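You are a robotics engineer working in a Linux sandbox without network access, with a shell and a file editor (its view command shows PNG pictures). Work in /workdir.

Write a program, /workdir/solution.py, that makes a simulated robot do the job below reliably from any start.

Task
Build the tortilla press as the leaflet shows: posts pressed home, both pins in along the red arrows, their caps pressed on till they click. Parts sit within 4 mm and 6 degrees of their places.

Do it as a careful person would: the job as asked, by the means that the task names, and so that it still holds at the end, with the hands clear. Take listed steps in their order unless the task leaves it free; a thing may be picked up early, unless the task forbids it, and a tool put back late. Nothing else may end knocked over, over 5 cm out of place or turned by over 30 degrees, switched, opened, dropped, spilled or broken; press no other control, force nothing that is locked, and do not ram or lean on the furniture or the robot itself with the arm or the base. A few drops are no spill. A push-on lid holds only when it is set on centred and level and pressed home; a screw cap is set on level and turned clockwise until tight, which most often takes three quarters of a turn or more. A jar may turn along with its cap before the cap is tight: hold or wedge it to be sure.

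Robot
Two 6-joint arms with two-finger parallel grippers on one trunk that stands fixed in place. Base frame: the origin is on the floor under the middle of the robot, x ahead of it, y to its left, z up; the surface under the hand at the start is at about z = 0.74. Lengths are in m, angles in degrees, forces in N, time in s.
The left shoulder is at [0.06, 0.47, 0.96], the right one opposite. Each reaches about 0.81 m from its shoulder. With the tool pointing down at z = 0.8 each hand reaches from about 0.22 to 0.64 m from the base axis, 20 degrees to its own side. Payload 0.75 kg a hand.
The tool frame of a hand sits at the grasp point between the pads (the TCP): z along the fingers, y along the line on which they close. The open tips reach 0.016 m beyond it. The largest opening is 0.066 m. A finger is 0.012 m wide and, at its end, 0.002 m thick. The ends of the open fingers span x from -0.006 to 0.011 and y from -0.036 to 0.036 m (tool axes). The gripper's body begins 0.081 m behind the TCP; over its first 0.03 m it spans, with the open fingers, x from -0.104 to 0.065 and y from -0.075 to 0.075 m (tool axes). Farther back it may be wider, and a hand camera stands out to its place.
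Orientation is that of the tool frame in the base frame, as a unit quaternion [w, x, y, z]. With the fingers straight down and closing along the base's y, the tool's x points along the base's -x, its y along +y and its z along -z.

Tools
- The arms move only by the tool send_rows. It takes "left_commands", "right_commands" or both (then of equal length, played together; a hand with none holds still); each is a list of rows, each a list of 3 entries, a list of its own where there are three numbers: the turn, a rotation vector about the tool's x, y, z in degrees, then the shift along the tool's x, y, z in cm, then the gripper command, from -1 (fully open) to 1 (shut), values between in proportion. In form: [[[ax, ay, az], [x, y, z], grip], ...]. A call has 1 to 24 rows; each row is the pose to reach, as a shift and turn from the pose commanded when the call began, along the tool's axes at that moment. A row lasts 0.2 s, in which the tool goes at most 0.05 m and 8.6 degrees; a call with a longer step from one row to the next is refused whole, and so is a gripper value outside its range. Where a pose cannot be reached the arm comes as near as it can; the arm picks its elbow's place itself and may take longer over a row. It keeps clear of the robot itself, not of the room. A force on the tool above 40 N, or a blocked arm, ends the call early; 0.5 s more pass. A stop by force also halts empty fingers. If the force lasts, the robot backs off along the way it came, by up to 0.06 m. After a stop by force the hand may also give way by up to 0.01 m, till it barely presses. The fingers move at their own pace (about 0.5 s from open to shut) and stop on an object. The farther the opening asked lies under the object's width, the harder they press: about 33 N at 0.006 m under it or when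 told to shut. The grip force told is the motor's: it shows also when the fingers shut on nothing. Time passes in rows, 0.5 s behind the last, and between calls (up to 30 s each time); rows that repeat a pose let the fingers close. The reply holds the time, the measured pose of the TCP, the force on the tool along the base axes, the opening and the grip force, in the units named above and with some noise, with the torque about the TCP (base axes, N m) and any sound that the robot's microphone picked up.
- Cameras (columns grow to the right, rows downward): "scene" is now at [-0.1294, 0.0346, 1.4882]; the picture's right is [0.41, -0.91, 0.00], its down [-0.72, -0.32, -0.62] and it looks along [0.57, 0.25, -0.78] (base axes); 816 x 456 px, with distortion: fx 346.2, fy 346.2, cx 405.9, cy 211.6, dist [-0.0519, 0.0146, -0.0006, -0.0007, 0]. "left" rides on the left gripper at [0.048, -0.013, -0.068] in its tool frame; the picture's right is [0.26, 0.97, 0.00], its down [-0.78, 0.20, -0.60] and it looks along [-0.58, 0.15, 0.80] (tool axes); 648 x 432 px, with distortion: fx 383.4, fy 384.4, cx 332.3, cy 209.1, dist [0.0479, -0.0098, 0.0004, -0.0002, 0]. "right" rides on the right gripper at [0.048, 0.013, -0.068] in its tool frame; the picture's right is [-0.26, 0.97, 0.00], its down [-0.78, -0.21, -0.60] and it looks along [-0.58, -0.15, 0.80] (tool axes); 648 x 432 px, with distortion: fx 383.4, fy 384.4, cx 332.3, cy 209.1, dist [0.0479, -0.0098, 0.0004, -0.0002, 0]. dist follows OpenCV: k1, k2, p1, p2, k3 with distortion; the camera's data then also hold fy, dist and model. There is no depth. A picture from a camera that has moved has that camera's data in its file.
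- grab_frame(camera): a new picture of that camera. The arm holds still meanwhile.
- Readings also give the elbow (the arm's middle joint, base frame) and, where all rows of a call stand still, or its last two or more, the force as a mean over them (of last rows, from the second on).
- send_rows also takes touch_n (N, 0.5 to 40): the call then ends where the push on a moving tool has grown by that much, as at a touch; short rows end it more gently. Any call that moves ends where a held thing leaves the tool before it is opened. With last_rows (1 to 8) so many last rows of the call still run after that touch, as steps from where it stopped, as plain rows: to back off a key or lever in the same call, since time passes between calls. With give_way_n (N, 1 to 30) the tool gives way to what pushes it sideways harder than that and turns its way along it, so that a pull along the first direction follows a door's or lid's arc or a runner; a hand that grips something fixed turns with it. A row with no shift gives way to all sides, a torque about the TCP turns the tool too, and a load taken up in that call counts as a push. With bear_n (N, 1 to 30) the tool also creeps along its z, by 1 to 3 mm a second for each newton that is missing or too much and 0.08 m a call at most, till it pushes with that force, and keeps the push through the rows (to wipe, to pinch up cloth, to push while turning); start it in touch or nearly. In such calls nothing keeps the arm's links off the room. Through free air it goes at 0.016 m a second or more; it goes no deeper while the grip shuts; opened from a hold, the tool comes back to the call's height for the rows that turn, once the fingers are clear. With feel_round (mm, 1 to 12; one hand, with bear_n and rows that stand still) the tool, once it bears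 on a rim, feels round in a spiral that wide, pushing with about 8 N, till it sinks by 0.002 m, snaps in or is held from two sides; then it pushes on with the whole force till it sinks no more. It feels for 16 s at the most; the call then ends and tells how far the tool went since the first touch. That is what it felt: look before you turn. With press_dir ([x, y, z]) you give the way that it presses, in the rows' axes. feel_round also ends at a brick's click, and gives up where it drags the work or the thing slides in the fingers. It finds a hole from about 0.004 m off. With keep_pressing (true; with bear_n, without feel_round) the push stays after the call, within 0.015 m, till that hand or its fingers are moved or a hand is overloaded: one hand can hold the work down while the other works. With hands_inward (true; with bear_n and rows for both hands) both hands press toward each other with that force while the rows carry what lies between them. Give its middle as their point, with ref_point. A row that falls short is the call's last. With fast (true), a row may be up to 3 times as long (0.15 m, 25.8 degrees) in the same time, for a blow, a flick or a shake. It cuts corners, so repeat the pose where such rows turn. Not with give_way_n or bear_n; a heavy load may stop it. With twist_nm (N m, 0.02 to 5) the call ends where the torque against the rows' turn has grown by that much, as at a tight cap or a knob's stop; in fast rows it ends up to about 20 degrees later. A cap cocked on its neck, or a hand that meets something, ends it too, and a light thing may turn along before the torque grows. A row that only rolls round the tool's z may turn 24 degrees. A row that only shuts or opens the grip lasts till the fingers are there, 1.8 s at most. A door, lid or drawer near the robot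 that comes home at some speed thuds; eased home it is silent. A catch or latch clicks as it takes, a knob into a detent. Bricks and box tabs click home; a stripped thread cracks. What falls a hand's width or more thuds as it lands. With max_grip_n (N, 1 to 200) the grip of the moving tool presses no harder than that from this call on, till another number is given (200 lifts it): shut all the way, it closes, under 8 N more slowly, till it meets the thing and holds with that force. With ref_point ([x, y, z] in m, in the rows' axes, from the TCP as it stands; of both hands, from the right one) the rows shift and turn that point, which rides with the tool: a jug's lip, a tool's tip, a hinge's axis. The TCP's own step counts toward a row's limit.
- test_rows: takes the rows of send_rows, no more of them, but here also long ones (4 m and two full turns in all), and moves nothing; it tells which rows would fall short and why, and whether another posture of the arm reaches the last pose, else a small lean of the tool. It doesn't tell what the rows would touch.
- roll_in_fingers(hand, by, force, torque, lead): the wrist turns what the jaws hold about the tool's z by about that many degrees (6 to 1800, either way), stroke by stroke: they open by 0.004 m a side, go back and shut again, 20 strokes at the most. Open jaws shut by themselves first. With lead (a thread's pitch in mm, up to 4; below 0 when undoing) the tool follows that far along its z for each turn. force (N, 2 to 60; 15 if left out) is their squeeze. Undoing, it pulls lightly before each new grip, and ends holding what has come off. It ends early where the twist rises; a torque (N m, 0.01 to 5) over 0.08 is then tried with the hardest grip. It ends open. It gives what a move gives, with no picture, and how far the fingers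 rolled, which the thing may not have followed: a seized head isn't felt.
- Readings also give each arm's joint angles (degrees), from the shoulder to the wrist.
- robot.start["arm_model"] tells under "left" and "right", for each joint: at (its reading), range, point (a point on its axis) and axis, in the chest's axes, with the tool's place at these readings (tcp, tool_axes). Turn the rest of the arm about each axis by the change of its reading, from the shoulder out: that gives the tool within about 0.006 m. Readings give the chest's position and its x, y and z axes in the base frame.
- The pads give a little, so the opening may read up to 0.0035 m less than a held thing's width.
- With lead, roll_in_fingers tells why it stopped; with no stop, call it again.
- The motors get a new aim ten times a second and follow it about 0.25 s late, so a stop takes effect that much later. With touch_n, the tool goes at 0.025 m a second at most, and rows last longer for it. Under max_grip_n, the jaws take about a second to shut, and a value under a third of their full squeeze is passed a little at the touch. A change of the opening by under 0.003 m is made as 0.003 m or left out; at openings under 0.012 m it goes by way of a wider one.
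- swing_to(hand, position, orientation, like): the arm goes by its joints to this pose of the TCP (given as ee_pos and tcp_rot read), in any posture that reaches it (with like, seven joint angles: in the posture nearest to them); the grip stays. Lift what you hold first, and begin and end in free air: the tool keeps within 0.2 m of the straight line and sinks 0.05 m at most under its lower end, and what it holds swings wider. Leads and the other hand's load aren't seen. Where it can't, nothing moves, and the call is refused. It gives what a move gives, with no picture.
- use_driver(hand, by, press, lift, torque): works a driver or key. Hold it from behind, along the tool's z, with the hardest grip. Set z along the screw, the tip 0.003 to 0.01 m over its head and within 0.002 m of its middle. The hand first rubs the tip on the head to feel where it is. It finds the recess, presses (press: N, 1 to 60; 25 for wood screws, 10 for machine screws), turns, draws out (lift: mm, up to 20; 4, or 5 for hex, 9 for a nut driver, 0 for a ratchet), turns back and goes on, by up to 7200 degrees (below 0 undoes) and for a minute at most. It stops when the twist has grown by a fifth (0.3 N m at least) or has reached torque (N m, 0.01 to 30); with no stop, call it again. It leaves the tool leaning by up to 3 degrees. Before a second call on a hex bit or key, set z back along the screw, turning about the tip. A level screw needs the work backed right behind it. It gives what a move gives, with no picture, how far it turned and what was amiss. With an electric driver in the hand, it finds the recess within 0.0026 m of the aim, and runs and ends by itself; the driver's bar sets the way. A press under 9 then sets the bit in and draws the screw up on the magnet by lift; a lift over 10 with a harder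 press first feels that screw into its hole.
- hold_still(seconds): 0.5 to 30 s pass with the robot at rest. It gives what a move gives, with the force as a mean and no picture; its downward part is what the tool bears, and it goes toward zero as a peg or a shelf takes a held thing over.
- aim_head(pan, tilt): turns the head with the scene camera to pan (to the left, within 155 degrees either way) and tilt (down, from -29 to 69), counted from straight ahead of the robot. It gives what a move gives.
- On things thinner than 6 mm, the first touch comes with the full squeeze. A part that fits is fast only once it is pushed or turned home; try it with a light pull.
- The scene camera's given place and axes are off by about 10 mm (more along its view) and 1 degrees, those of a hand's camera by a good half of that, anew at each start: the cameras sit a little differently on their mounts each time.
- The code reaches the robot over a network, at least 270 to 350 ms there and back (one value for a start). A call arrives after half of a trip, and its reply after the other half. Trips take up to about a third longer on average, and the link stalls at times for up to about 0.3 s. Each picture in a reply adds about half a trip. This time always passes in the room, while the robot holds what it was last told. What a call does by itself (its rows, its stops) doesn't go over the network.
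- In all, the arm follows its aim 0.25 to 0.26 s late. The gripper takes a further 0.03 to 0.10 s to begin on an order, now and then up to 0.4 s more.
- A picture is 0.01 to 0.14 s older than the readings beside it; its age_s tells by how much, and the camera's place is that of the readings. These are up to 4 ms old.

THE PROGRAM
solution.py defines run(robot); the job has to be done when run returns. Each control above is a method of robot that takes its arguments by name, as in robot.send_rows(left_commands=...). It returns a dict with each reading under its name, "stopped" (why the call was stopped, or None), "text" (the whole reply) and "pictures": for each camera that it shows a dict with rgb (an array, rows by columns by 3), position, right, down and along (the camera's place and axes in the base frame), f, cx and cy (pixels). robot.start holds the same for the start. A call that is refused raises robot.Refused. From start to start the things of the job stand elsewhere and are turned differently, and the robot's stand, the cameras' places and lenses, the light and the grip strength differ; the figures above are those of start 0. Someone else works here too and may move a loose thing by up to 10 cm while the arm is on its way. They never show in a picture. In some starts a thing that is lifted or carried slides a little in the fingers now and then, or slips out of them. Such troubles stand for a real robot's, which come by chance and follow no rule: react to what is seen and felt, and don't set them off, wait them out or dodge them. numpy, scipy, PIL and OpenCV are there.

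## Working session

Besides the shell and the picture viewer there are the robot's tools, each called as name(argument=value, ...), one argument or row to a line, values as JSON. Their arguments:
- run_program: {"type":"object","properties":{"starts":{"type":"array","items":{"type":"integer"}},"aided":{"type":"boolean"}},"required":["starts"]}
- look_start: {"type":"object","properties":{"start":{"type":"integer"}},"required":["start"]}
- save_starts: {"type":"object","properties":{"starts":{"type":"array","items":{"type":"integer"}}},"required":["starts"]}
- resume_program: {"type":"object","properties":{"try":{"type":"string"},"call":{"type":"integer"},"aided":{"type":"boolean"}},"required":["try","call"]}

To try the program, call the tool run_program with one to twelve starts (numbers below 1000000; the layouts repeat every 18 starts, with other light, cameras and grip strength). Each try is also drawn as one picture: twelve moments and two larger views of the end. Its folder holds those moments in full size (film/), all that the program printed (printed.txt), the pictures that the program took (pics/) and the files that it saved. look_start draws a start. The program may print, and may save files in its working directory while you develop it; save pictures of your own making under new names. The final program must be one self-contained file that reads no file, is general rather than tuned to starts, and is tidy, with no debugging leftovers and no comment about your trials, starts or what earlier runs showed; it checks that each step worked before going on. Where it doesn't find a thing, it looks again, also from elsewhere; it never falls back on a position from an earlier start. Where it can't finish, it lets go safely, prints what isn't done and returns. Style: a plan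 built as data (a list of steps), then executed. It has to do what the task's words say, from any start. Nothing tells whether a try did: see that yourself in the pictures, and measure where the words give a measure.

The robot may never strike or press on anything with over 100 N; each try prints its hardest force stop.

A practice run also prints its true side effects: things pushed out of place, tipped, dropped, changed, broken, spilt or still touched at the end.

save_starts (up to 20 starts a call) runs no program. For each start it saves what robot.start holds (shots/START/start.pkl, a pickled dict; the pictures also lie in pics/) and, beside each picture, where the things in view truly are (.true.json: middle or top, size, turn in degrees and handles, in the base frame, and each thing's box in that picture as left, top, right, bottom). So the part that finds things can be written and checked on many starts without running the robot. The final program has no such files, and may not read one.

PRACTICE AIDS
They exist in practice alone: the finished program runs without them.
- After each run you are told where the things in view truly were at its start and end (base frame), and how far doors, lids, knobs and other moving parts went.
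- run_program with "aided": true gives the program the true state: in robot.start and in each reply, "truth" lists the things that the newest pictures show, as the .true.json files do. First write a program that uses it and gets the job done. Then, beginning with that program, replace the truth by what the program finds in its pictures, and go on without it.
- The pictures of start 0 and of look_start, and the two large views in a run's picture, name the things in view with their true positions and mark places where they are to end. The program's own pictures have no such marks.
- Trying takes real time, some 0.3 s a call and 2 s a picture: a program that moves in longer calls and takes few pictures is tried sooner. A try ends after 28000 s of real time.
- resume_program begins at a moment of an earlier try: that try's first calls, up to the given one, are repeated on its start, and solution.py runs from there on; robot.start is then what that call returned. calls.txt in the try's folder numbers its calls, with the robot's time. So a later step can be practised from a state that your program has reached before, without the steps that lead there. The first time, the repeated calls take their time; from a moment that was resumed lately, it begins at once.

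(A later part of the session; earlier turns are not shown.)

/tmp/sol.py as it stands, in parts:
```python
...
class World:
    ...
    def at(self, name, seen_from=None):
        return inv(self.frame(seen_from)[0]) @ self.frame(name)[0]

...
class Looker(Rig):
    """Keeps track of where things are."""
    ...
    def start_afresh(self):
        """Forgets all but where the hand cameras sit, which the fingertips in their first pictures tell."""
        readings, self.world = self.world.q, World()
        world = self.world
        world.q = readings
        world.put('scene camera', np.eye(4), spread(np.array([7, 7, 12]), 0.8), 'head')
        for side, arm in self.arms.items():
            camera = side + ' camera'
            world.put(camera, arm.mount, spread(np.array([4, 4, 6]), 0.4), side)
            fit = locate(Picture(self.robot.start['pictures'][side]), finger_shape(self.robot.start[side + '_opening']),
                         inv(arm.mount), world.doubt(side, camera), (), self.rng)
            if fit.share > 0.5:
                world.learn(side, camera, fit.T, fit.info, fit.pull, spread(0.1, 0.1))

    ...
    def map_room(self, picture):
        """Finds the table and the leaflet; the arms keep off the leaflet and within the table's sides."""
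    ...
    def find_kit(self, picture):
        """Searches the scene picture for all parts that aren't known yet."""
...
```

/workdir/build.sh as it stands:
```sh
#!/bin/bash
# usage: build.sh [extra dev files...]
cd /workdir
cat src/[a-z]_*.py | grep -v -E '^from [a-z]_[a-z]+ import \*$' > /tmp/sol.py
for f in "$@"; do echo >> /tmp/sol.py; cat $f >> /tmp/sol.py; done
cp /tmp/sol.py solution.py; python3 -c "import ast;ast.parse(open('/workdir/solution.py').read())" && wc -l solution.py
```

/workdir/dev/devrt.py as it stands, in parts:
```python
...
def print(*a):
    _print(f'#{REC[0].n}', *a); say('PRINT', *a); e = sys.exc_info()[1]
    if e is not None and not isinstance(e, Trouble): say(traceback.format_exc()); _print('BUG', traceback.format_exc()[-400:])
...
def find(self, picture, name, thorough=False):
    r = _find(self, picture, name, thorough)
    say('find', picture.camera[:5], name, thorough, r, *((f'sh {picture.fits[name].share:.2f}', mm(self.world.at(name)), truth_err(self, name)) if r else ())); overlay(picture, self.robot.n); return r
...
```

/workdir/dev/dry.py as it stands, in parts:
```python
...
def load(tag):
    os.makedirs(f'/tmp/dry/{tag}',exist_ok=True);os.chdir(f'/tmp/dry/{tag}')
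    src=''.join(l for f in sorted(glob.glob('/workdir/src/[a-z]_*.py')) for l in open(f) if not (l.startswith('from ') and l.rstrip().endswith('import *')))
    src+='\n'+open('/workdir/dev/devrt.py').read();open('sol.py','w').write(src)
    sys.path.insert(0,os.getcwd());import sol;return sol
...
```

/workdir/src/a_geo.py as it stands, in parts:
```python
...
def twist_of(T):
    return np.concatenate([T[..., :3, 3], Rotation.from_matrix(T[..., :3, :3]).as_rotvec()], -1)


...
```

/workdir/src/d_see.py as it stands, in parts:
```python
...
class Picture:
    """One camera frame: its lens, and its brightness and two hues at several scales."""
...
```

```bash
""","""            options += [(picks[name, side].costs.min() + 30, name, side, picks[name, side].costs.argmin())
                        for side in free]
""")
sub(f,"""                    cost, _, g, how = self.transfers(name, starts, {s: 3 * self.rng.random(len(grasps.costs)) for s in SIDES})
""","""                    anyhow = {either: 3 * self.rng.random(len(grasps.costs)) for either in SIDES}
                    cost, _, g, how = self.transfers(name, starts, anyhow)
""")
sub(f,"""        costs = self.rate(side, np.stack([shift(z=0.04) @ touches, touches]), [[AJAR], [0]], self.around(name), extra, len(tilt))[0]
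""","""        stops = np.stack([shift(z=0.04) @ touches, touches])
        costs = self.rate(side, stops, [[AJAR], [0]], self.around(name), extra, len(tilt))[0]
""")
sub(f,"""        room = np.array([clearance([(pose(None, share * shifts) @ T, shape)], obstacles, False) for share in np.linspace(0, 1, 9)])
        inside = self.inside_edge(middle + shifts)
        fine = (room[1:] > np.minimum(room[0] - 0.002, 0.006)).all(0) & (inside > min(self.inside_edge(middle) - 0.001, 0.025))
""","""        room = np.array([clearance([(pose(None, share * shifts) @ T, shape)], obstacles, False)
                         for share in np.linspace(0, 1, 9)])
        inside = self.inside_edge(middle + shifts)
        fine = (room[1:] > np.minimum(room[0] - 0.002, 0.006)).all(0)
        fine &= inside > min(self.inside_edge(middle) - 0.001, 0.025)
""")
sub(f,"""        picks = [min(self.picks(side, name, GRASPS[KIT[name]], pose(None, 0.85 * v) @ T).costs.min(), 6) for v in shifts[fine]]
        return shifts[fine], costs[fine] + picks
""","""        picks = [self.picks(side, name, GRASPS[KIT[name]], pose(None, 0.85 * v) @ T).costs.min() for v in shifts[fine]]
        return shifts[fine], costs[fine] + np.minimum(picks, 6)
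""")
sub(f,"""        for side in [side for side in SIDES if not world.held(side) and world.parent[name] is None]:
""","""        for side in world.empty_hands() if world.parent[name] is None else ():
""")
sub(f,"""                stops = np.stack([shift(z=0.04) @ touches[t]] + [pose(None, share * shifts[s]) @ touches[t] for share in (0, 0.5, 1)])
                costs, postures = self.rate(side, stops, [[AJAR], [0], [0], [0]], self.around(name), awkward[t] + costs[s])
""","""                drawn = [pose(None, share * shifts[s]) @ touches[t] for share in (0, 0.5, 1)]
                costs, postures = self.rate(side, np.stack([shift(z=0.04) @ touches[t], *drawn]),
                                            [[AJAR], [0], [0], [0]], self.around(name), awkward[t] + costs[s])
""")
sub(f,"""            grips += [(name, world.local[name], GRASPS[KIT[name]]) for name in posts] or [('base', shift(y=y), WALL_GRASPS)]
""","""            by_posts = [(name, world.local[name], GRASPS[KIT[name]]) for name in posts]
            grips += by_posts or [('base', shift(y=y), WALL_GRASPS)]
""")
sub(f,"""        posts = [(world.at(name), world.shape(name)) for name in self.loose_parts() if 'post' in name and name not in ignore]
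""","""        posts = [(world.at(name), world.shape(name)) for name in self.loose_parts()
                 if 'post' in name and name not in ignore]
""")
sub(f,"""            choices = {side: self.choose(side, T[None], grasps, stops, [OPEN_BY] * 5, around) for side in SIDES if not world.held(side)}
""","""            choices = {side: self.choose(side, T[None], grasps, stops, [OPEN_BY] * 5, around)
                       for side in world.empty_hands()}
""")
sub(f,"""            self.go(side, joints_near(side, pose(tool_at(side, ahead)[:3, :3], (0.45, -SIDES[side] * 0.37, 0.9)), ahead))
""","""            aside = pose(tool_at(side, ahead)[:3, :3], (0.45, -SIDES[side] * 0.37, 0.9))
            self.go(side, joints_near(side, aside, ahead))
""")
sub(f,"""                self.set_aside(min(loose, key=lambda name: clearance([(world.at(name)[None], world.shape(name))], swept, False)), swept)
""","""                room = {name: clearance([(world.at(name)[None], world.shape(name))], swept, False)[0] for name in loose}
                self.set_aside(min(room, key=room.get), swept)
""")
sub(f,"Where no hand can take a part straight to its place, one lifts it out of the way while the other centres the base.","Where no hand can take a part straight to its place, one lifts it while the other centres the base.")
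sub(f,"""        if min((self.picks(side, name, grasps).costs + self.placings(side, name, grasps, place).costs).min() for side in SIDES) > 6:
""","""        direct = [self.picks(side, name, grasps).costs + self.placings(side, name, grasps, place).costs for side in SIDES]
        if np.min(direct) > 6:
""".replace("place).costs for side in SIDES]","place).costs\n                  for side in SIDES]"))
for name,doc in {"    def set_down(self, side, name, spot, posture):\n":"Sets a held part down at a spot on the table.",
 "    def pass_over(self, giver, name, giver_posture, frame, grasp, posture):\n":"One hand holds a part out and the other takes it.",
 "    def set_aside(self, name, keep_off):\n":"Puts a part somewhere on the table that is clear of the given bodies.",
 "    def slide_base(self, path, side, grasp, posture):\n":"Draws the base along a path and looks where it and the other things then are.",
 "    def centre_base(self, bearable=2.5):\n":"Slides the base to the middle, after clearing away loose parts that are in its way."}.items():
    sub(f,name,name+f'        """{doc}"""\n')
f='k_build.py'
sub(f,"How far a part is short of its place along the way in, how far aside, and by how many degrees it is turned.","How far a part is short of its place along the way in, how far aside, and by what angle it is turned.")
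sub(f,"""        out, aside, degrees = self.standing(name, place)
        return -0.008 < out < place.stroke - 0.003 and aside < (0.005 if 'post' in place.kind else 0.012) and degrees < 10
""",'''        """Whether a part is in the opening that leads to its place."""
        out, aside, degrees = self.standing(name, place)
        leeway = 0.005 if 'post' in place.kind else 0.012
        return -0.008 < out < place.stroke - 0.003 and aside < leeway and degrees < 10
''')
sub(f,"""        missed = any(there is False and picture.fits['base'].seen > 100 for there, picture in zip(seen['base'], pictures))
""","""        missed = any(there is False and picture.fits['base'].seen > 100
                     for there, picture in zip(seen['base'], pictures))
""")
sub(f,"Brings the free hand's camera to where it tells most about how the part stands. Gives the cameras to look with.","Brings the free hand's camera to where it tells most about the part. Gives the cameras to look with.")
sub(f,"""        stops = np.array([self.tool_for(name, place, place.stroke / 2), home, home @ shift(z=-0.03), shift(z=0.02) @ home @ shift(z=-0.03)])
        keep_off = [body for q in joints_near(side, stops, world.joints(side)) if np.isfinite(q).all() for body in arm_bodies(side, q, 0.05)]
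""","""        back = home @ shift(z=-0.03)
        stops = np.array([self.tool_for(name, place, place.stroke / 2), home, back, shift(z=0.02) @ back])
        postures = [q for q in joints_near(side, stops, world.joints(side)) if np.isfinite(q).all()]
        keep_off = [body for q in postures for body in arm_bodies(side, q, 0.05)]
""")
sub(f,"""        free = [side for side in SIDES if not world.held(side)]
        choices = {side: self.choose(side, frames, grasps, lambda at: np.concatenate([pick_stops(at)[:3], [pose(None, push) @ at]]),
                                     [OPEN_BY] * 3 + [LET_GO_BY], self.bodies([name, *free]), costs) for side in sides if side in free}
""","""
        def stops(at):
            return np.concatenate([pick_stops(at)[:3], [pose(None, push) @ at]])

        around = self.bodies([name, *world.empty_hands()])
        choices = {side: self.choose(side, frames, grasps, stops, [OPEN_BY] * 3 + [LET_GO_BY], around, costs)
                   for side in sides if not world.held(side)}
""")
sub(f,"""        grasps, push = (PRODS if by_tips else GRASPS)[place.kind], max(self.standing(name, place)[0] - 0.002, 0) * self.way(place)
""","""        grasps = (PRODS if by_tips else GRASPS)[place.kind]
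        push = max(self.standing(name, place)[0] - 0.002, 0) * self.way(place)
""")
sub(f,"Moves a part along the way in, swaying from side to side if it has to find a slot. Gives the force it meets.","Moves a part along the way in, swaying if it has to find a slot. Gives the force that it meets.")
sub(f,"""        self.line(side, self.tool_for(name, place, out, aside), 0.01 if sway else 0.025, via, free=False, force=-force * self.way(place))
""","""        self.line(side, self.tool_for(name, place, out, aside), 0.01 if sway else 0.025, via,
                  free=False, force=-force * self.way(place))
""")
sub(f,"""        return {side: (self.tool_for(name, place, self.standing(name, place)[0]), -force * self.way(place)) for side, name, place in work}
""","""        return {side: (self.tool_for(name, place, self.standing(name, place)[0]), -force * self.way(place))
                for side, name, place in work}
""")
sub(f,"""        loose = [world.at(name)[:3, 3] for name in world.kind if KIT[name] == places[0].kind and world.parent[name] is None]
        begun = [place for place in empty for name in world.kind if KIT[name] == place.kind and self.started(name, place)]
""","""        names = [name for name in world.kind if KIT[name] == places[0].kind]
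        loose = [world.at(name)[:3, 3] for name in names if world.parent[name] is None]
        begun = [place for place in empty for name in names if self.started(name, place)]
""")
sub(f,"""        self.heard *= bool(begun)
""","""        if not begun:
            self.heard = ''
""")
sub(f,"""        self.settle(side, self.tool_for(name, place, 0.004), move(self.world.local[name], place.lead), Z, tries=3, free=False)
""","""        lead = move(self.world.local[name], place.lead)
        self.settle(side, self.tool_for(name, place, 0.004), lead, Z, tries=3, free=False)
""")
sub(f,"Slides a pin through in a light grip, so that it lines itself up. If it sticks, the other hand holds the press.","Slides a pin through in a light grip that lets it line up. If it sticks, the other hand holds the press.")
sub(f,"""        if not (self.press(work, CAP_FORCE) or any(self.press_briskly(work) for _ in range(3) if self.nearly_home(name, place))):
            raise""","""        clicked = self.press(work, CAP_FORCE)
        for _ in range(3):
            clicked = clicked or self.nearly_home(name, place) and self.press_briskly(work)
        if not clicked:
            raise""")
sub(f,"""            place = min((place for place in places if place.kind == KIT[name]), key=lambda place: self.standing(name, place)[1])
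            out, aside, degrees = self.standing(name, place)
""","""            standings = [self.standing(name, place) for place in places if place.kind == KIT[name]]
            out, aside, degrees = min(standings, key=lambda standing: standing[1])
""")
sub(f,"""    def line_up(self, side, name, place, out, cameras, aside=np.zeros(3)):
""",'''    def line_up(self, side, name, place, out, cameras, aside=np.zeros(3)):
        """Looks and corrects until a part stands in line with its place, that far short of it."""
''')
# the step's label lives on the builder
sub(f,"        self.at_work, self.entered, self.attempt, self.seats = None, False, 0, {}\n","        self.step, self.attempt = None, 0\n        self.at_work, self.entered, self.seats = None, False, {}\n")
sub(f,"def finish(self, label, cameras, short)","def finish(self, cameras, short)")
sub(f,"self.finish(label, ","self.finish(",3)
sub(f,"        self.fitted[label] = name\n","        self.fitted[self.step] = name\n")
sub(f,"self.fitted[label], self.at_work","self.fitted[self.step], self.at_work")
for m in ('fit_post','lay','fit_pin','fit_cap'): sub(f,f"def {m}(self, label, ",f"def {m}(self, ")
sub(f,"pin_label","pin_step",2)
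f='l_job.py'
cut(f,"PLAN = [",None,'''# Each step: its name, what the builder does, and with what.
PLAN = [
    ('find the kit', Builder.survey),
    ('bring the base within reach', Builder.centre_base),
    ('first short post', Builder.fit_post, SHORT_SOCKETS),
    ('second short post', Builder.fit_post, SHORT_SOCKETS),
    ('first tall post', Builder.fit_post, TALL_SOCKETS),
    ('second tall post', Builder.fit_post, TALL_SOCKETS),
    ('plate', Builder.lay, PLATE),
    ('plate pin', Builder.fit_pin, PLATE_PIN),
    ('plate cap', Builder.fit_cap, PLATE_CAP, 'plate pin', PLATE_PIN),
    ('lever', Builder.lay, LEVER),
    ('lever pin', Builder.fit_pin, LEVER_PIN),
    ('lever cap', Builder.fit_cap, LEVER_CAP, 'lever pin', LEVER_PIN),
    ('look the press over', Builder.check_press, PLACES),
]
GIVE_UP = [('let go', Builder.recover)] + [(f'clear the {side} hand', Builder.empty_hand, side) for side in SIDES]
TRIES = 7


def carry_out(builder, label, action, *arguments):
    """Tries a step until it has worked, or too often. Gives whether it has."""
    for attempt in range(TRIES):
        builder.step, builder.attempt = label, attempt
        try:
            if attempt:
                builder.recover()
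            if attempt == TRIES // 2:
                builder.lay_down_and_forget()
            action(builder, *arguments)
            return True
        except Exception as trouble:
            print(f'{label}: {trouble}')
    return False


def build(builder, steps):
    for done, step in enumerate(steps):
        if not carry_out(builder, *step):
            for way_out in GIVE_UP:
                carry_out(builder, *way_out)
            print('Not done:', ', '.join(label for label, *_ in steps[done:]))
            return
    print('The press is built.')


def run(robot):
    build(Builder(robot), PLAN)
''')
E
python3 /tmp/t2.py && cat >> dev/devrt.py <<'E'
_tally = Fit.tally
def tally(self, shape, edges, seen, good): self.edges, self.good = edges, good; _tally(self, shape, edges, seen, good)
Fit.tally = tally
def _rays(self, pixels):
    K = np.array([[self.focal[0], 0, self.centre[0]], [0, self.focal[1], self.centre[1]], [0, 0, 1]])
    xy = cv2.undistortPoints(np.asarray(pixels, float).reshape(-1, 1, 2), K, self.dist)[:, 0]
    return np.c_[xy, np.ones(len(xy))]
Picture.rays = _rays
E
sed -i 's/^def drops(b, label)/def drops(b)/' dev/x_drop.py
sed -i 's/S.TRIES=2;/S.TRIES=2;S.PLAN[0]=(S.PLAN[0][0],S.Builder.survey);S.Builder.lay_down_and_forget=lambda s:None;/' dev/dry.py
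./build.sh; awk 'length>120 {print FNR":"$0}' solution.py; grep -n -B3 -A1 '^# -----' solution.py | head -80
```

```text
2775 solution.py
11-import numpy as np
12-from scipy.spatial.transform import Rotation
13-
14:# ---------------------------------------------------------------- geometry
15-
--
114-    """Every combination of the given values, as one flat array for each."""
115-    return [a.ravel() for a in np.meshgrid(*axes, indexing='ij')]
116-
117:# ---------------------------------------------------------------- shapes
118-
--
233-    return np.min([(points @ planes[:, :3].T - planes[:, 3]).max(-1) for planes in solids], 0)
234-
235-
236:# ---------------------------------------------------------------- the kit
237-# In the base's frame the arrows point along x and the short posts stand at +y. All holes run along x.
--
311-ON_REST = {f'{kind} {i + 1}': (kind, shift(x, y, 0.0163)) for kind, x in (('pin', -0.066), ('cap', 0.058))
312-           for i, y in enumerate((-0.024, 0.024))}
313-
314:# ---------------------------------------------------------------- the arms
315-
--
441-                                      outside(move(inv(rel), other.skin), shape.solids).min(1)], 0)
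442-    return least
443-
444:# ---------------------------------------------------------------- fitting shapes to pictures
445-
--
725-    return max((Fit(picture, shape, start, T, cov, screens) for start in search(picture, shape, T, cov, screens, rng)),
726-               key=lambda fit: fit.merit)
727-
728:# ---------------------------------------------------------------- finding things by their colour
729-
--
854-            break
855-    return found
856-
857:# ---------------------------------------------------------------- what is where
858-
--
985-    A = adjoint(pose(T[:3, :3].T, pivot))
986-    return A @ spread(np.array([mm, mm, up_mm]), np.array([tilt, tilt, degrees])) @ A.T
987-
988:# ---------------------------------------------------------------- driving the robot
989-
--
1266-            if not self.world.held(side) and abs(self.world.joints(side) - PARKED).max() > 8:
1267-                self.go(side, PARKED)
1268-
1269:# ---------------------------------------------------------------- looking
1270-
--
1613-                self.seek(name)
1614-                self.find_kit(last)
1615-
1616:# ---------------------------------------------------------------- choosing grasps and postures
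1617-
--
1914-                    break
1915-        return best
1916-
1917:# ---------------------------------------------------------------- handling parts
1918-
--
2318-            self.slide_base(*slide)
2319-        return bool(slide)
2320-
2321:# ---------------------------------------------------------------- building the press
2322-
--
2705-            self.set_aside(self.world.held(side), ())
2706-        self.park(side)
2707-
2708:# ---------------------------------------------------------------- the job
2709-
```

```bash
cd /workdir && sed -i "s/| grep -v -E '^from \[a-z\]_\[a-z\]+ import \\\\\*\$'/| sed -E 's\/^from [a-z]_[a-z]+ import \\\\*\$\/\/'/" build.sh && cat build.sh && ./build.sh && grep -n "import" solution.py && sed -n 112,122p solution.py && time python3 dev/dry.py all
```

```text
#!/bin/bash
# usage: build.sh [extra dev files...]
cd /workdir
cat src/[a-z]_*.py | sed -E 's/^from [a-z]_[a-z]+ import \*$//' > /tmp/sol.py
for f in "$@"; do echo >> /tmp/sol.py; cat $f >> /tmp/sol.py; done
cp /tmp/sol.py solution.py; python3 -c "import ast;ast.parse(open('/workdir/solution.py').read())" && wc -l solution.py
2786 solution.py
6:from contextlib import suppress
7:from functools import lru_cache, partial
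8:from typing import NamedTuple
10:import cv2
11:import numpy as np
12:from scipy.spatial.transform import Rotation

def grid(*axes):
    """Every combination of the given values, as one flat array for each."""
    return [a.ravel() for a in np.meshgrid(*axes, indexing='ij')]


# ---------------------------------------------------------------- shapes

ROUND, SHARP, OPENING, MARK = range(4)
OAK, PINE, WALNUT, RED, STEEL, BLACK = range(6)
BORE = 0.0055
1 t=721 calls=440 pics=148 cpu=26 base [382. -37. -77.] slide_r=1 air=1 | #440 The press is built.
0 t=908 calls=544 pics=172 cpu=47 base [386.  16.  96.] slide=1 down=2 air=3 drag=3 | #544 The press is built.
2 t=853 calls=514 pics=166 cpu=49 base [389.  28. -99.] slide=1 down=2 air=3 | #514 The press is built.
3 t=917 calls=542 pics=173 cpu=66 base [388.   6.  81.] slide_r=1 down=3 air=3 drag=1 | #542 The press is built.
4 t=862 calls=515 pics=166 cpu=49 base [384. -31. -97.] slide_r=2 down=2 air=2 | #515 The press is built.
5 t=840 calls=506 pics=165 cpu=37 base [392.  27. -96.] slide=3 down=1 air=2 | #506 The press is built.
6 t=836 calls=510 pics=166 cpu=42 base [395.  41. -95.] slide=1 down=2 air=3 | #510 The press is built.
7 t=833 calls=512 pics=170 cpu=61 base [383. -28. -98.] slide_r=1 down=2 air=4 | #512 The press is built.
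8 t=911 calls=538 pics=169 cpu=44 base [413. -10. -92.] slide_r=3 down=1 air=2 drag=2 | #538 The press is built.
10 t=921 calls=554 pics=181 cpu=44 base [441. -10. -89.] slide_r=2 down=5 air=2 | #554 The press is built.
9 t=803 calls=484 pics=156 cpu=58 base [374. -19.  80.] slide_r=1 air=4 blind=1 | #484 The press is built.
11 t=814 calls=500 pics=165 cpu=38 base [420.   7. -81.] slide=1 down=1 air=4 | #500 The press is built.
12 t=755 calls=468 pics=156 cpu=36 base [381.  14. -87.] slide=1 air=3 | #468 The press is built.
13 t=782 calls=474 pics=157 cpu=40 base [387. -24. -88.] slide_r=1 down=1 air=2 | #474 The press is built.
14 t=849 calls=516 pics=168 cpu=37 base [361.  16. -83.] slide=2 down=2 air=2 drag=1 | #516 The press is built.
15 t=919 calls=551 pics=175 cpu=49 base [386.  42.  94.] slide=2 down=3 air=3 | #551 The press is built.
16 t=895 calls=538 pics=175 cpu=63 base [390.  81.  78.] slide=3 down=1 air=4 drag=1 | #538 The press is built.
17 t=877 calls=529 pics=170 cpu=72 base [ 390.  -43. -101.] slide_r=2 down=2 air=3 | #529 The press is built.
real	7m44.779s
user	14m20.439s
sys	0m8.418s
```

```bash
cd /workdir && cat > /tmp/eq.py <<'E'
import sys,json,cv2,numpy as np
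sys.path.insert(0,sys.argv[1]);from h_look import *
import pickle
st=pickle.load(open('/workdir/runs/018_start56/start.pkl','rb'))
class R: start=st;Refused=Exception
L=Looker(R);d='/workdir/runs/018_start56/pics/005_scene'
dd=json.load(open(d+'.json'));dd['rgb']=cv2.imread(d+'.png')[:,:,::-1].copy();p=Picture(dd);p.camera='scene camera';L.world.head=p.told
L.map_room(p);L.find_kit(p);print(L.find(p,'cap 1',True))
for n in L.world.kind: print(n,(twist_of(L.world.at(n))*1e3).round(2),*([round(p.fits[n].merit,2)] if n in p.fits else []))
E
python3 /tmp/eq.py /tmp/src_before_tidy > /tmp/o1; python3 /tmp/eq.py /workdir/src > /tmp/o2; diff /tmp/o1 /tmp/o2 && cat /tmp/o2; ./build.sh dev/devrt.py
```

```text
True
base [ 3.5604e+02  4.0560e+01  7.4011e+02  8.3000e-01 -7.1000e-01 -1.5997e+03] 64.49
plate [ 3.98000e+02  2.35390e+02  7.39980e+02 -2.60000e-01 -3.00000e-01
 -1.60028e+03] 39.28
lever [5.48000e+02 3.84490e+02 7.39930e+02 2.40000e-01 8.00000e-02 1.44794e+03] 33.37
rest [ 2.61110e+02 -2.27630e+02  7.39940e+02 -0.00000e+00  3.00000e-01
 -1.31158e+03] 15.56
pin 1 [ 2.20990e+02 -1.69990e+02  7.56260e+02 -0.00000e+00  3.00000e-01
 -1.31158e+03]
pin 2 [ 2.67390e+02 -1.57680e+02  7.56250e+02 -0.00000e+00  3.00000e-01
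 -1.31158e+03]
cap 1 [ 2.4472e+02 -3.0219e+02  7.5102e+02  5.0000e-02 -9.8000e-01 -1.1110e+01] 2.19
cap 2 [ 2.99180e+02 -2.77540e+02  7.56220e+02 -0.00000e+00  3.00000e-01
 -1.31158e+03]
tall post 1 [  477.86  -140.83   750.    -923.1  -1366.16  -923.07] 15.09
tall post 2 [ 385.11 -293.73  750.   1913.5  -534.92 1913.54] 12.72
short post 1 [  385.85  -208.82   750.   -1662.52  -835.74 -1662.51] 13.29
short post 2 [  500.38  -264.36   749.99 -1124.65 -1261.06 -1124.65] 12.81
2954 solution.py
```

run_program(
  starts=[90,93,96,98,83,88,89,92,77,79,81,82],
  aided=true,
)

```text
start 90: the program ran to its end; ended at 1199 s after 618 calls; force stops 0; side effects: none; picture: runs/020_start90/film.png
truly, at the start (base frame, m): tortilla press base middle [0.431, 0.035, 0.757], turned 83.0 degrees; press plate middle [0.4, 0.247, 0.761], turned -95.0 degrees; lever middle [0.408, 0.379, 0.751], turned -89.0 degrees; steel pin middle [0.345, -0.168, 0.757], turned -2.0 degrees; steel pin middle [0.297, -0.167, 0.757], turned -2.0 degrees; short post middle [0.732, -0.209, 0.75], turned 130.0 degrees; short post middle [0.659, -0.152, 0.75], turned -94.0 degrees; tall post middle [0.468, -0.162, 0.75], turned 30.0 degrees; tall post middle [0.474, -0.253, 0.75], turned -153.0 degrees; red cap middle [0.342, -0.262, 0.756], turned -2.0 degrees; red cap middle [0.294, -0.261, 0.756], turned -2.0 degrees; pin rest middle [0.321, -0.193, 0.748], turned -92.0 degrees; leaflet middle [0.778, 0.136, 0.873], turned -80.0 degrees
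truly, at the end (base frame, m): tortilla press base middle [0.383, 0.012, 0.757], turned 96.0 degrees; press plate middle [0.362, 0.011, 0.795], turned 97.0 degrees; lever middle [0.368, 0.007, 0.827], turned 98.0 degrees; steel pin middle [0.271, 0.0, 0.804], turned -173.0 degrees; steel pin middle [0.495, 0.025, 0.826], turned 6.0 degrees; short post middle [0.275, -0.029, 0.788], turned -84.0 degrees; short post middle [0.268, 0.028, 0.788], turned -84.0 degrees; tall post middle [0.491, 0.053, 0.799], turned -84.0 degrees; tall post middle [0.497, -0.005, 0.799], turned -84.0 degrees; red cap middle [0.265, 0.049, 0.804], turned -173.0 degrees; red cap middle [0.489, 0.075, 0.826], turned 6.0 degrees; pin rest middle [0.32, -0.194, 0.748], turned -91.0 degrees
#618 The press is built.

start 93: the program ran to its end; ended at 1243 s after 650 calls; force stops 0; side effects: none; picture: runs/020_start93/film.png
truly, at the start (base frame, m): tortilla press base middle [0.464, -0.011, 0.757], turned 88.0 degrees; press plate middle [0.442, 0.198, 0.761], turned -84.0 degrees; lever middle [0.384, 0.368, 0.751], turned -91.0 degrees; steel pin middle [0.36, -0.283, 0.757], turned 19.0 degrees; steel pin middle [0.315, -0.299, 0.757], turned 19.0 degrees; short post middle [0.217, 0.022, 0.75], turned -86.0 degrees; short post middle [0.559, -0.307, 0.75], turned -148.0 degrees; tall post middle [0.259, -0.142, 0.75], turned 18.0 degrees; tall post middle [0.498, -0.185, 0.75], turned 96.0 degrees; red cap middle [0.391, -0.372, 0.756], turned 19.0 degrees; red cap middle [0.345, -0.388, 0.756], turned 19.0 degrees; pin rest middle [0.346, -0.315, 0.748], turned -71.0 degrees; leaflet middle [0.732, -0.001, 0.873], turned -90.0 degrees
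truly, at the end (base frame, m): tortilla press base middle [0.391, -0.004, 0.757], turned 84.0 degrees; press plate middle [0.37, -0.001, 0.795], turned 84.0 degrees; lever middle [0.376, -0.004, 0.827], turned 84.0 degrees; steel pin middle [0.28, 0.007, 0.804], turned 174.0 degrees; steel pin middle [0.503, -0.016, 0.826], turned -6.0 degrees; short post middle [0.283, 0.036, 0.788], turned 84.0 degrees; short post middle [0.277, -0.021, 0.788], turned -96.0 degrees; tall post middle [0.5, -0.045, 0.799], turned -96.0 degrees; tall post middle [0.506, 0.013, 0.799], turned -96.0 degrees; red cap middle [0.508, 0.034, 0.826], turned -6.0 degrees; red cap middle [0.285, 0.056, 0.804], turned 174.0 degrees; pin rest middle [0.345, -0.316, 0.748], turned -71.0 degrees
#80 first short post: the short post slipped out of the left hand
#650 The press is built.

start 96: the program ran to its end; ended at 1113 s after 637 calls; force stops 0; side effects: none; picture: runs/020_start96/film.png
truly, at the start (base frame, m): tortilla press base middle [0.455, 0.037, 0.757], turned -97.0 degrees; press plate middle [0.526, 0.259, 0.761], turned -101.0 degrees; lever middle [0.41, 0.452, 0.751], turned -77.0 degrees; steel pin middle [0.409, -0.197, 0.757], turned 9.0 degrees; steel pin middle [0.361, -0.205, 0.757], turned 9.0 degrees; short post middle [0.27, -0.108, 0.75], turned 88.0 degrees; short post middle [0.585, -0.149, 0.75], turned -158.0 degrees; tall post middle [0.269, 0.012, 0.75], turned -142.0 degrees; tall post middle [0.5, -0.142, 0.75], turned 71.0 degrees; red cap middle [0.424, -0.29, 0.756], turned 9.0 degrees; red cap middle [0.377, -0.298, 0.756], turned 9.0 degrees; pin rest middle [0.39, -0.227, 0.748], turned -81.0 degrees
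truly, at the end (base frame, m): tortilla press base middle [0.395, 0.042, 0.757], turned -94.0 degrees; press plate middle [0.416, 0.041, 0.795], turned -94.0 degrees; lever middle [0.411, 0.041, 0.827], turned -94.0 degrees; steel pin middle [0.507, 0.034, 0.804], turned -4.0 degrees; steel pin middle [0.284, 0.049, 0.826], turned 176.0 degrees; short post middle [0.509, 0.063, 0.788], turned -94.0 degrees; short post middle [0.505, 0.005, 0.788], turned -94.0 degrees; tall post middle [0.282, 0.021, 0.799], turned 86.0 degrees; tall post middle [0.286, 0.079, 0.799], turned -94.0 degrees; red cap middle [0.281, -0.001, 0.826], turned 176.0 degrees; red cap middle [0.504, -0.016, 0.804], turned -4.0 degrees; pin rest middle [0.39, -0.227, 0.748], turned -80.0 degrees
#637 The press is built.

start 98: the program ran to its end; ended at 1248 s after 664 calls; force stops 0; side effects: none; picture: runs/020_start98/film.png
truly, at the start (base frame, m): tortilla press base middle [0.498, -0.068, 0.757], turned -93.0 degrees; press plate middle [0.577, 0.131, 0.761], turned -88.0 degrees; lever middle [0.562, 0.302, 0.751], turned -71.0 degrees; steel pin middle [0.463, -0.326, 0.757], turned -28.0 degrees; steel pin middle [0.42, -0.303, 0.757], turned -28.0 degrees; short post middle [0.504, -0.2, 0.75], turned 179.0 degrees; short post middle [0.724, -0.287, 0.75], turned 95.0 degrees; tall post middle [0.617, -0.272, 0.75], turned 76.0 degrees; tall post middle [0.381, -0.231, 0.75], turned -158.0 degrees; red cap middle [0.418, -0.409, 0.756], turned -28.0 degrees; red cap middle [0.376, -0.386, 0.756], turned -28.0 degrees; pin rest middle [0.43, -0.338, 0.748], turned -118.0 degrees
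truly, at the end (base frame, m): tortilla press base middle [0.405, -0.005, 0.757], turned -86.0 degrees; press plate middle [0.426, -0.002, 0.795], turned -87.0 degrees; lever middle [0.421, -0.005, 0.827], turned -86.0 degrees; steel pin middle [0.517, 0.001, 0.804], turned -177.0 degrees; steel pin middle [0.293, -0.013, 0.826], turned 4.0 degrees; short post middle [0.515, 0.031, 0.788], turned -86.0 degrees; short post middle [0.519, -0.027, 0.788], turned -87.0 degrees; tall post middle [0.292, 0.016, 0.799], turned -86.0 degrees; tall post middle [0.295, -0.042, 0.799], turned -86.0 degrees; red cap middle [0.519, -0.049, 0.804], turned 3.0 degrees; red cap middle [0.297, -0.063, 0.826], turned -176.0 degrees; pin rest middle [0.428, -0.338, 0.748], turned -119.0 degrees
#472 lever: the lever slipped out of the left hand
#596 lever cap: there is no clear way for the arm
#664 The press is built.

start 83: the program ran to its end; ended at 1192 s after 665 calls; force stops 0; side effects: none; picture: runs/020_start83/film.png
truly, at the start (base frame, m): tortilla press base middle [0.511, 0.029, 0.757], turned -93.0 degrees; press plate middle [0.571, 0.23, 0.761], turned -90.0 degrees; lever middle [0.579, 0.424, 0.751], turned 120.0 degrees; steel pin middle [0.469, -0.21, 0.757], turned -8.0 degrees; steel pin middle [0.421, -0.203, 0.757], turned -8.0 degrees; short post middle [0.393, -0.102, 0.75], turned -15.0 degrees; short post middle [0.553, -0.336, 0.75], turned 144.0 degrees; tall post middle [0.685, -0.131, 0.75], turned 54.0 degrees; tall post middle [0.668, -0.224, 0.75], turned 7.0 degrees; red cap middle [0.455, -0.303, 0.756], turned -8.0 degrees; red cap middle [0.408, -0.296, 0.756], turned -8.0 degrees; pin rest middle [0.442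, -0.233, 0.748], turned -98.0 degrees
truly, at the end (base frame, m): tortilla press base middle [0.428, 0.012, 0.757], turned -80.0 degrees; press plate middle [0.448, 0.017, 0.795], turned -80.0 degrees; lever middle [0.442, 0.017, 0.827], turned -79.0 degrees; steel pin middle [0.317, -0.007, 0.826], turned 10.0 degrees; steel pin middle [0.537, 0.031, 0.804], turned -170.0 degrees; short post middle [0.533, 0.06, 0.788], turned -80.0 degrees; short post middle [0.543, 0.003, 0.788], turned -80.0 degrees; tall post middle [0.322, -0.035, 0.799], turned -80.0 degrees; tall post middle [0.312, 0.022, 0.799], turned -80.0 degrees; red cap middle [0.326, -0.056, 0.826], turned 10.0 degrees; red cap middle [0.546, -0.018, 0.804], turned 10.0 degrees
#33 bring the base within reach: the short post slipped out of the right hand
#373 plate pin: the pin slipped out of the right hand
#442 plate cap: the cap lies otherwise than expected
#665 The press is built.

start 88: the program ran to its end; ended at 1660 s after 870 calls; force stops 0; side effects: none; picture: runs/020_start88/film.png
truly, at the start (base frame, m): tortilla press base middle [0.401, 0.14, 0.757], turned 90.0 degrees; press plate middle [0.451, 0.35, 0.761], turned -86.0 degrees; lever middle [0.353, 0.522, 0.751], turned -77.0 degrees; steel pin middle [0.396, -0.087, 0.757], turned -15.0 degrees; steel pin middle [0.349, -0.074, 0.757], turned -15.0 degrees; short post middle [0.535, -0.019, 0.75], turned -42.0 degrees; short post middle [0.549, -0.164, 0.75], turned 124.0 degrees; tall post middle [0.254, -0.047, 0.75], turned -100.0 degrees; tall post middle [0.433, -0.257, 0.75], turned 161.0 degrees; red cap middle [0.371, -0.178, 0.756], turned -15.0 degrees; red cap middle [0.325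, -0.165, 0.756], turned -15.0 degrees; pin rest middle [0.366, -0.106, 0.748], turned -105.0 degrees; leaflet middle [0.754, 0.191, 0.873], turned -77.0 degrees
truly, at the end (base frame, m): tortilla press base middle [0.381, 0.042, 0.757], turned 86.0 degrees; press plate middle [0.36, 0.043, 0.795], turned 87.0 degrees; lever middle [0.366, 0.044, 0.827], turned 86.0 degrees; steel pin middle [0.494, 0.035, 0.826], turned -4.0 degrees; steel pin middle [0.269, 0.049, 0.804], turned -4.0 degrees; short post middle [0.271, 0.077, 0.788], turned -93.0 degrees; short post middle [0.268, 0.02, 0.788], turned -94.0 degrees; tall post middle [0.491, 0.006, 0.799], turned -94.0 degrees; tall post middle [0.495, 0.064, 0.799], turned -93.0 degrees; red cap middle [0.273, 0.099, 0.804], turned -4.0 degrees; red cap middle [0.497, 0.085, 0.826], turned -4.0 degrees
#695 lever pin: there is no way to get a good hold of the pin
#870 The press is built.

start 89: the program ran to its end; ended at 1433 s after 782 calls; force stops 0; side effects: none; picture: runs/020_start89/film.png
truly, at the start (base frame, m): tortilla press base middle [0.434, -0.102, 0.757], turned -97.0 degrees; press plate middle [0.428, 0.142, 0.761], turned -98.0 degrees; lever middle [0.422, 0.318, 0.751], turned -74.0 degrees; steel pin middle [0.398, -0.284, 0.757], turned 4.0 degrees; steel pin middle [0.35, -0.288, 0.757], turned 4.0 degrees; short post middle [0.638, -0.157, 0.75], turned 171.0 degrees; short post middle [0.501, -0.346, 0.75], turned -32.0 degrees; tall post middle [0.612, -0.407, 0.75], turned 14.0 degrees; tall post middle [0.362, -0.475, 0.75], turned 58.0 degrees; red cap middle [0.404, -0.378, 0.756], turned 4.0 degrees; red cap middle [0.356, -0.381, 0.756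], turned 4.0 degrees; pin rest middle [0.376, -0.312, 0.748], turned -86.0 degrees
truly, at the end (base frame, m): tortilla press base middle [0.373, -0.036, 0.757], turned -100.0 degrees; press plate middle [0.394, -0.038, 0.795], turned -100.0 degrees; lever middle [0.388, -0.036, 0.827], turned -99.0 degrees; steel pin middle [0.262, -0.016, 0.826], turned -10.0 degrees; steel pin middle [0.483, -0.054, 0.804], turned -10.0 degrees; short post middle [0.479, -0.083, 0.788], turned -100.0 degrees; short post middle [0.488, -0.026, 0.788], turned -100.0 degrees; tall post middle [0.258, -0.046, 0.799], turned -100.0 degrees; tall post middle [0.268, 0.012, 0.799], turned -100.0 degrees; red cap middle [0.254, -0.065, 0.826], turned 170.0 degrees; red cap middle [0.474, -0.103, 0.804], turned -10.0 degrees; pin rest middle [0.377, -0.313, 0.748], turned -85.0 degrees
#20 find the kit: the rest was moved while the cameras were being lined up on it
#59 bring the base within reach: the base lies otherwise than expected
#782 The press is built.

start 92: the program ran to its end; ended at 1216 s after 665 calls; force stops 0; side effects: none; picture: runs/020_start92/film.png
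truly, at the start (base frame, m): tortilla press base middle [0.358, 0.042, 0.757], turned -91.0 degrees; press plate middle [0.419, 0.237, 0.761], turned -91.0 degrees; lever middle [0.42, 0.402, 0.751], turned 84.0 degrees; steel pin middle [0.282, -0.194, 0.757], turned 15.0 degrees; steel pin middle [0.235, -0.206, 0.757], turned 15.0 degrees; short post middle [0.399, -0.195, 0.75], turned -126.0 degrees; short post middle [0.504, -0.246, 0.75], turned -83.0 degrees; tall post middle [0.412, -0.303, 0.75], turned 149.0 degrees; tall post middle [0.472, -0.114, 0.75], turned -67.0 degrees; red cap middle [0.306, -0.285, 0.756], turned 15.0 degrees; red cap middle [0.259, -0.297, 0.756], turned 15.0 degrees; pin rest middle [0.266, -0.225, 0.748], turned -75.0 degrees; leaflet middle [0.733, -0.055, 0.873], turned -91.0 degrees
truly, at the end (base frame, m): tortilla press base middle [0.38, 0.017, 0.757], turned -103.0 degrees; press plate middle [0.4, 0.013, 0.795], turned -103.0 degrees; lever middle [0.395, 0.015, 0.827], turned -103.0 degrees; steel pin middle [0.489, -0.007, 0.804], turned 166.0 degrees; steel pin middle [0.27, 0.041, 0.826], turned -12.0 degrees; short post middle [0.483, -0.036, 0.788], turned -103.0 degrees; short post middle [0.495, 0.021, 0.788], turned -103.0 degrees; tall post middle [0.264, 0.014, 0.799], turned -103.0 degrees; tall post middle [0.277, 0.07, 0.799], turned -103.0 degrees; red cap middle [0.477, -0.055, 0.804], turned -13.0 degrees; red cap middle [0.26, -0.007, 0.826], turned 168.0 degrees; pin rest middle [0.267, -0.225, 0.748], turned -75.0 degrees
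#665 The press is built.

start 77: the program ran to its end; ended at 1343 s after 722 calls; force stops 0; side effects: none; picture: runs/020_start77/film.png
truly, at the start (base frame, m): tortilla press base middle [0.45, 0.079, 0.757], turned -96.0 degrees; press plate middle [0.451, 0.285, 0.761], turned -90.0 degrees; lever middle [0.433, 0.479, 0.751], turned -75.0 degrees; steel pin middle [0.34, -0.129, 0.757], turned -3.0 degrees; steel pin middle [0.293, -0.126, 0.757], turned -3.0 degrees; short post middle [0.284, -0.344, 0.75], turned 122.0 degrees; short post middle [0.527, -0.165, 0.75], turned -59.0 degrees; tall post middle [0.649, -0.152, 0.75], turned -164.0 degrees; tall post middle [0.484, -0.074, 0.75], turned -153.0 degrees; red cap middle [0.336, -0.223, 0.756], turned -3.0 degrees; red cap middle [0.288, -0.22, 0.756], turned -3.0 degrees; pin rest middle [0.316, -0.154, 0.748], turned -93.0 degrees
truly, at the end (base frame, m): tortilla press base middle [0.37, 0.026, 0.757], turned -100.0 degrees; press plate middle [0.391, 0.023, 0.795], turned -100.0 degrees; lever middle [0.386, 0.023, 0.827], turned -100.0 degrees; steel pin middle [0.481, 0.006, 0.804], turned -10.0 degrees; steel pin middle [0.26, 0.046, 0.826], turned -10.0 degrees; short post middle [0.486, 0.034, 0.788], turned -100.0 degrees; short post middle [0.475, -0.023, 0.788], turned -100.0 degrees; tall post middle [0.255, 0.017, 0.799], turned 80.0 degrees; tall post middle [0.265, 0.074, 0.799], turned -100.0 degrees; red cap middle [0.472, -0.043, 0.804], turned -10.0 degrees; red cap middle [0.252, -0.003, 0.826], turned 170.0 degrees
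#61 bring the base within reach: the base is not where it was
#67 bring the base within reach: the base lies otherwise than expected
#722 The press is built.

start 79: the program ran to its end; ended at 1269 s after 697 calls; force stops 0; side effects: none; picture: runs/020_start79/film.png
truly, at the start (base frame, m): tortilla press base middle [0.442, -0.034, 0.757], turned -101.0 degrees; press plate middle [0.512, 0.202, 0.761], turned -90.0 degrees; lever middle [0.459, 0.385, 0.751], turned -95.0 degrees; steel pin middle [0.487, -0.229, 0.757], turned 10.0 degrees; steel pin middle [0.439, -0.238, 0.757], turned 10.0 degrees; short post middle [0.294, -0.401, 0.75], turned -114.0 degrees; short post middle [0.586, -0.216, 0.75], turned 24.0 degrees; tall post middle [0.338, -0.274, 0.75], turned 59.0 degrees; tall post middle [0.639, -0.405, 0.75], turned 161.0 degrees; red cap middle [0.504, -0.322, 0.756], turned 10.0 degrees; red cap middle [0.456, -0.33, 0.756], turned 10.0 degrees; pin rest middle [0.468, -0.259, 0.748], turned -80.0 degrees
truly, at the end (base frame, m): tortilla press base middle [0.385, -0.026, 0.757], turned -102.0 degrees; press plate middle [0.405, -0.031, 0.795], turned -103.0 degrees; lever middle [0.399, -0.03, 0.827], turned -102.0 degrees; steel pin middle [0.494, -0.051, 0.804], turned -12.0 degrees; steel pin middle [0.275, -0.003, 0.826], turned -12.0 degrees; short post middle [0.5, -0.022, 0.788], turned -102.0 degrees; short post middle [0.488, -0.078, 0.788], turned -103.0 degrees; tall post middle [0.281, 0.026, 0.799], turned -102.0 degrees; tall post middle [0.269, -0.03, 0.799], turned 78.0 degrees; red cap middle [0.265, -0.052, 0.826], turned 168.0 degrees; red cap middle [0.483, -0.1, 0.804], turned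 168.0 degrees
#697 The press is built.

start 81: the program ran to its end; ended at 1138 s after 605 calls; force stops 0; side effects: none; picture: runs/020_start81/film.png
truly, at the start (base frame, m): tortilla press base middle [0.526, -0.047, 0.757], turned 89.0 degrees; press plate middle [0.452, 0.201, 0.761], turned 94.0 degrees; lever middle [0.573, 0.355, 0.751], turned -88.0 degrees; steel pin middle [0.342, -0.244, 0.757], turned -1.0 degrees; steel pin middle [0.294, -0.244, 0.757], turned -1.0 degrees; short post middle [0.464, -0.196, 0.75], turned 55.0 degrees; short post middle [0.633, -0.203, 0.75], turned -107.0 degrees; tall post middle [0.542, -0.198, 0.75], turned 57.0 degrees; tall post middle [0.562, -0.377, 0.75], turned 89.0 degrees; red cap middle [0.341, -0.338, 0.756], turned -1.0 degrees; red cap middle [0.293, -0.338, 0.756], turned -1.0 degrees; pin rest middle [0.318, -0.27, 0.748], turned -91.0 degrees
truly, at the end (base frame, m): tortilla press base middle [0.372, -0.02, 0.757], turned 79.0 degrees; press plate middle [0.352, -0.015, 0.795], turned 79.0 degrees; lever middle [0.357, -0.016, 0.827], turned 79.0 degrees; steel pin middle [0.482, -0.041, 0.826], turned -11.0 degrees; steel pin middle [0.262, 0.002, 0.804], turned 169.0 degrees; short post middle [0.268, 0.031, 0.788], turned -101.0 degrees; short post middle [0.256, -0.026, 0.788], turned -101.0 degrees; tall post middle [0.487, -0.013, 0.799], turned -101.0 degrees; tall post middle [0.476, -0.07, 0.799], turned -102.0 degrees; red cap middle [0.492, 0.008, 0.826], turned 169.0 degrees; red cap middle [0.272, 0.051, 0.804], turned -11.0 degrees; pin rest middle [0.317, -0.27, 0.748], turned -91.0 degrees
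#605 The press is built.

start 82: the program ran to its end; ended at 1388 s after 773 calls; force stops 0; side effects: none; picture: runs/020_start82/film.png
truly, at the start (base frame, m): tortilla press base middle [0.542, -0.054, 0.757], turned -100.0 degrees; press plate middle [0.586, 0.206, 0.761], turned 156.0 degrees; lever middle [0.59, 0.388, 0.751], turned -83.0 degrees; steel pin middle [0.421, -0.265, 0.757], turned -17.0 degrees; steel pin middle [0.375, -0.251, 0.757], turned -17.0 degrees; short post middle [0.667, -0.348, 0.75], turned 13.0 degrees; short post middle [0.535, -0.339, 0.75], turned -1.0 degrees; tall post middle [0.529, -0.227, 0.75], turned 168.0 degrees; tall post middle [0.661, -0.244, 0.75], turned -156.0 degrees; red cap middle [0.394, -0.355, 0.756], turned -17.0 degrees; red cap middle [0.348, -0.341, 0.756], turned -17.0 degrees; pin rest middle [0.391, -0.283, 0.748], turned -107.0 degrees
truly, at the end (base frame, m): tortilla press base middle [0.412, -0.005, 0.757], turned -88.0 degrees; press plate middle [0.432, -0.003, 0.795], turned -88.0 degrees; lever middle [0.427, -0.004, 0.827], turned -88.0 degrees; steel pin middle [0.524, -0.002, 0.804], turned 1.0 degrees; steel pin middle [0.3, -0.009, 0.826], turned -178.0 degrees; short post middle [0.524, -0.03, 0.788], turned -88.0 degrees; short post middle [0.522, 0.028, 0.788], turned -88.0 degrees; tall post middle [0.299, 0.021, 0.799], turned -88.0 degrees; tall post middle [0.301, -0.037, 0.799], turned -88.0 degrees; red cap middle [0.302, -0.059, 0.826], turned 2.0 degrees; red cap middle [0.525, -0.052, 0.804], turned 1.0 degrees; pin rest middle [0.389, -0.283, 0.748], turned -107.0 degrees
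#82 first short post: the short post slipped out of the right hand
#773 The press is built.
```

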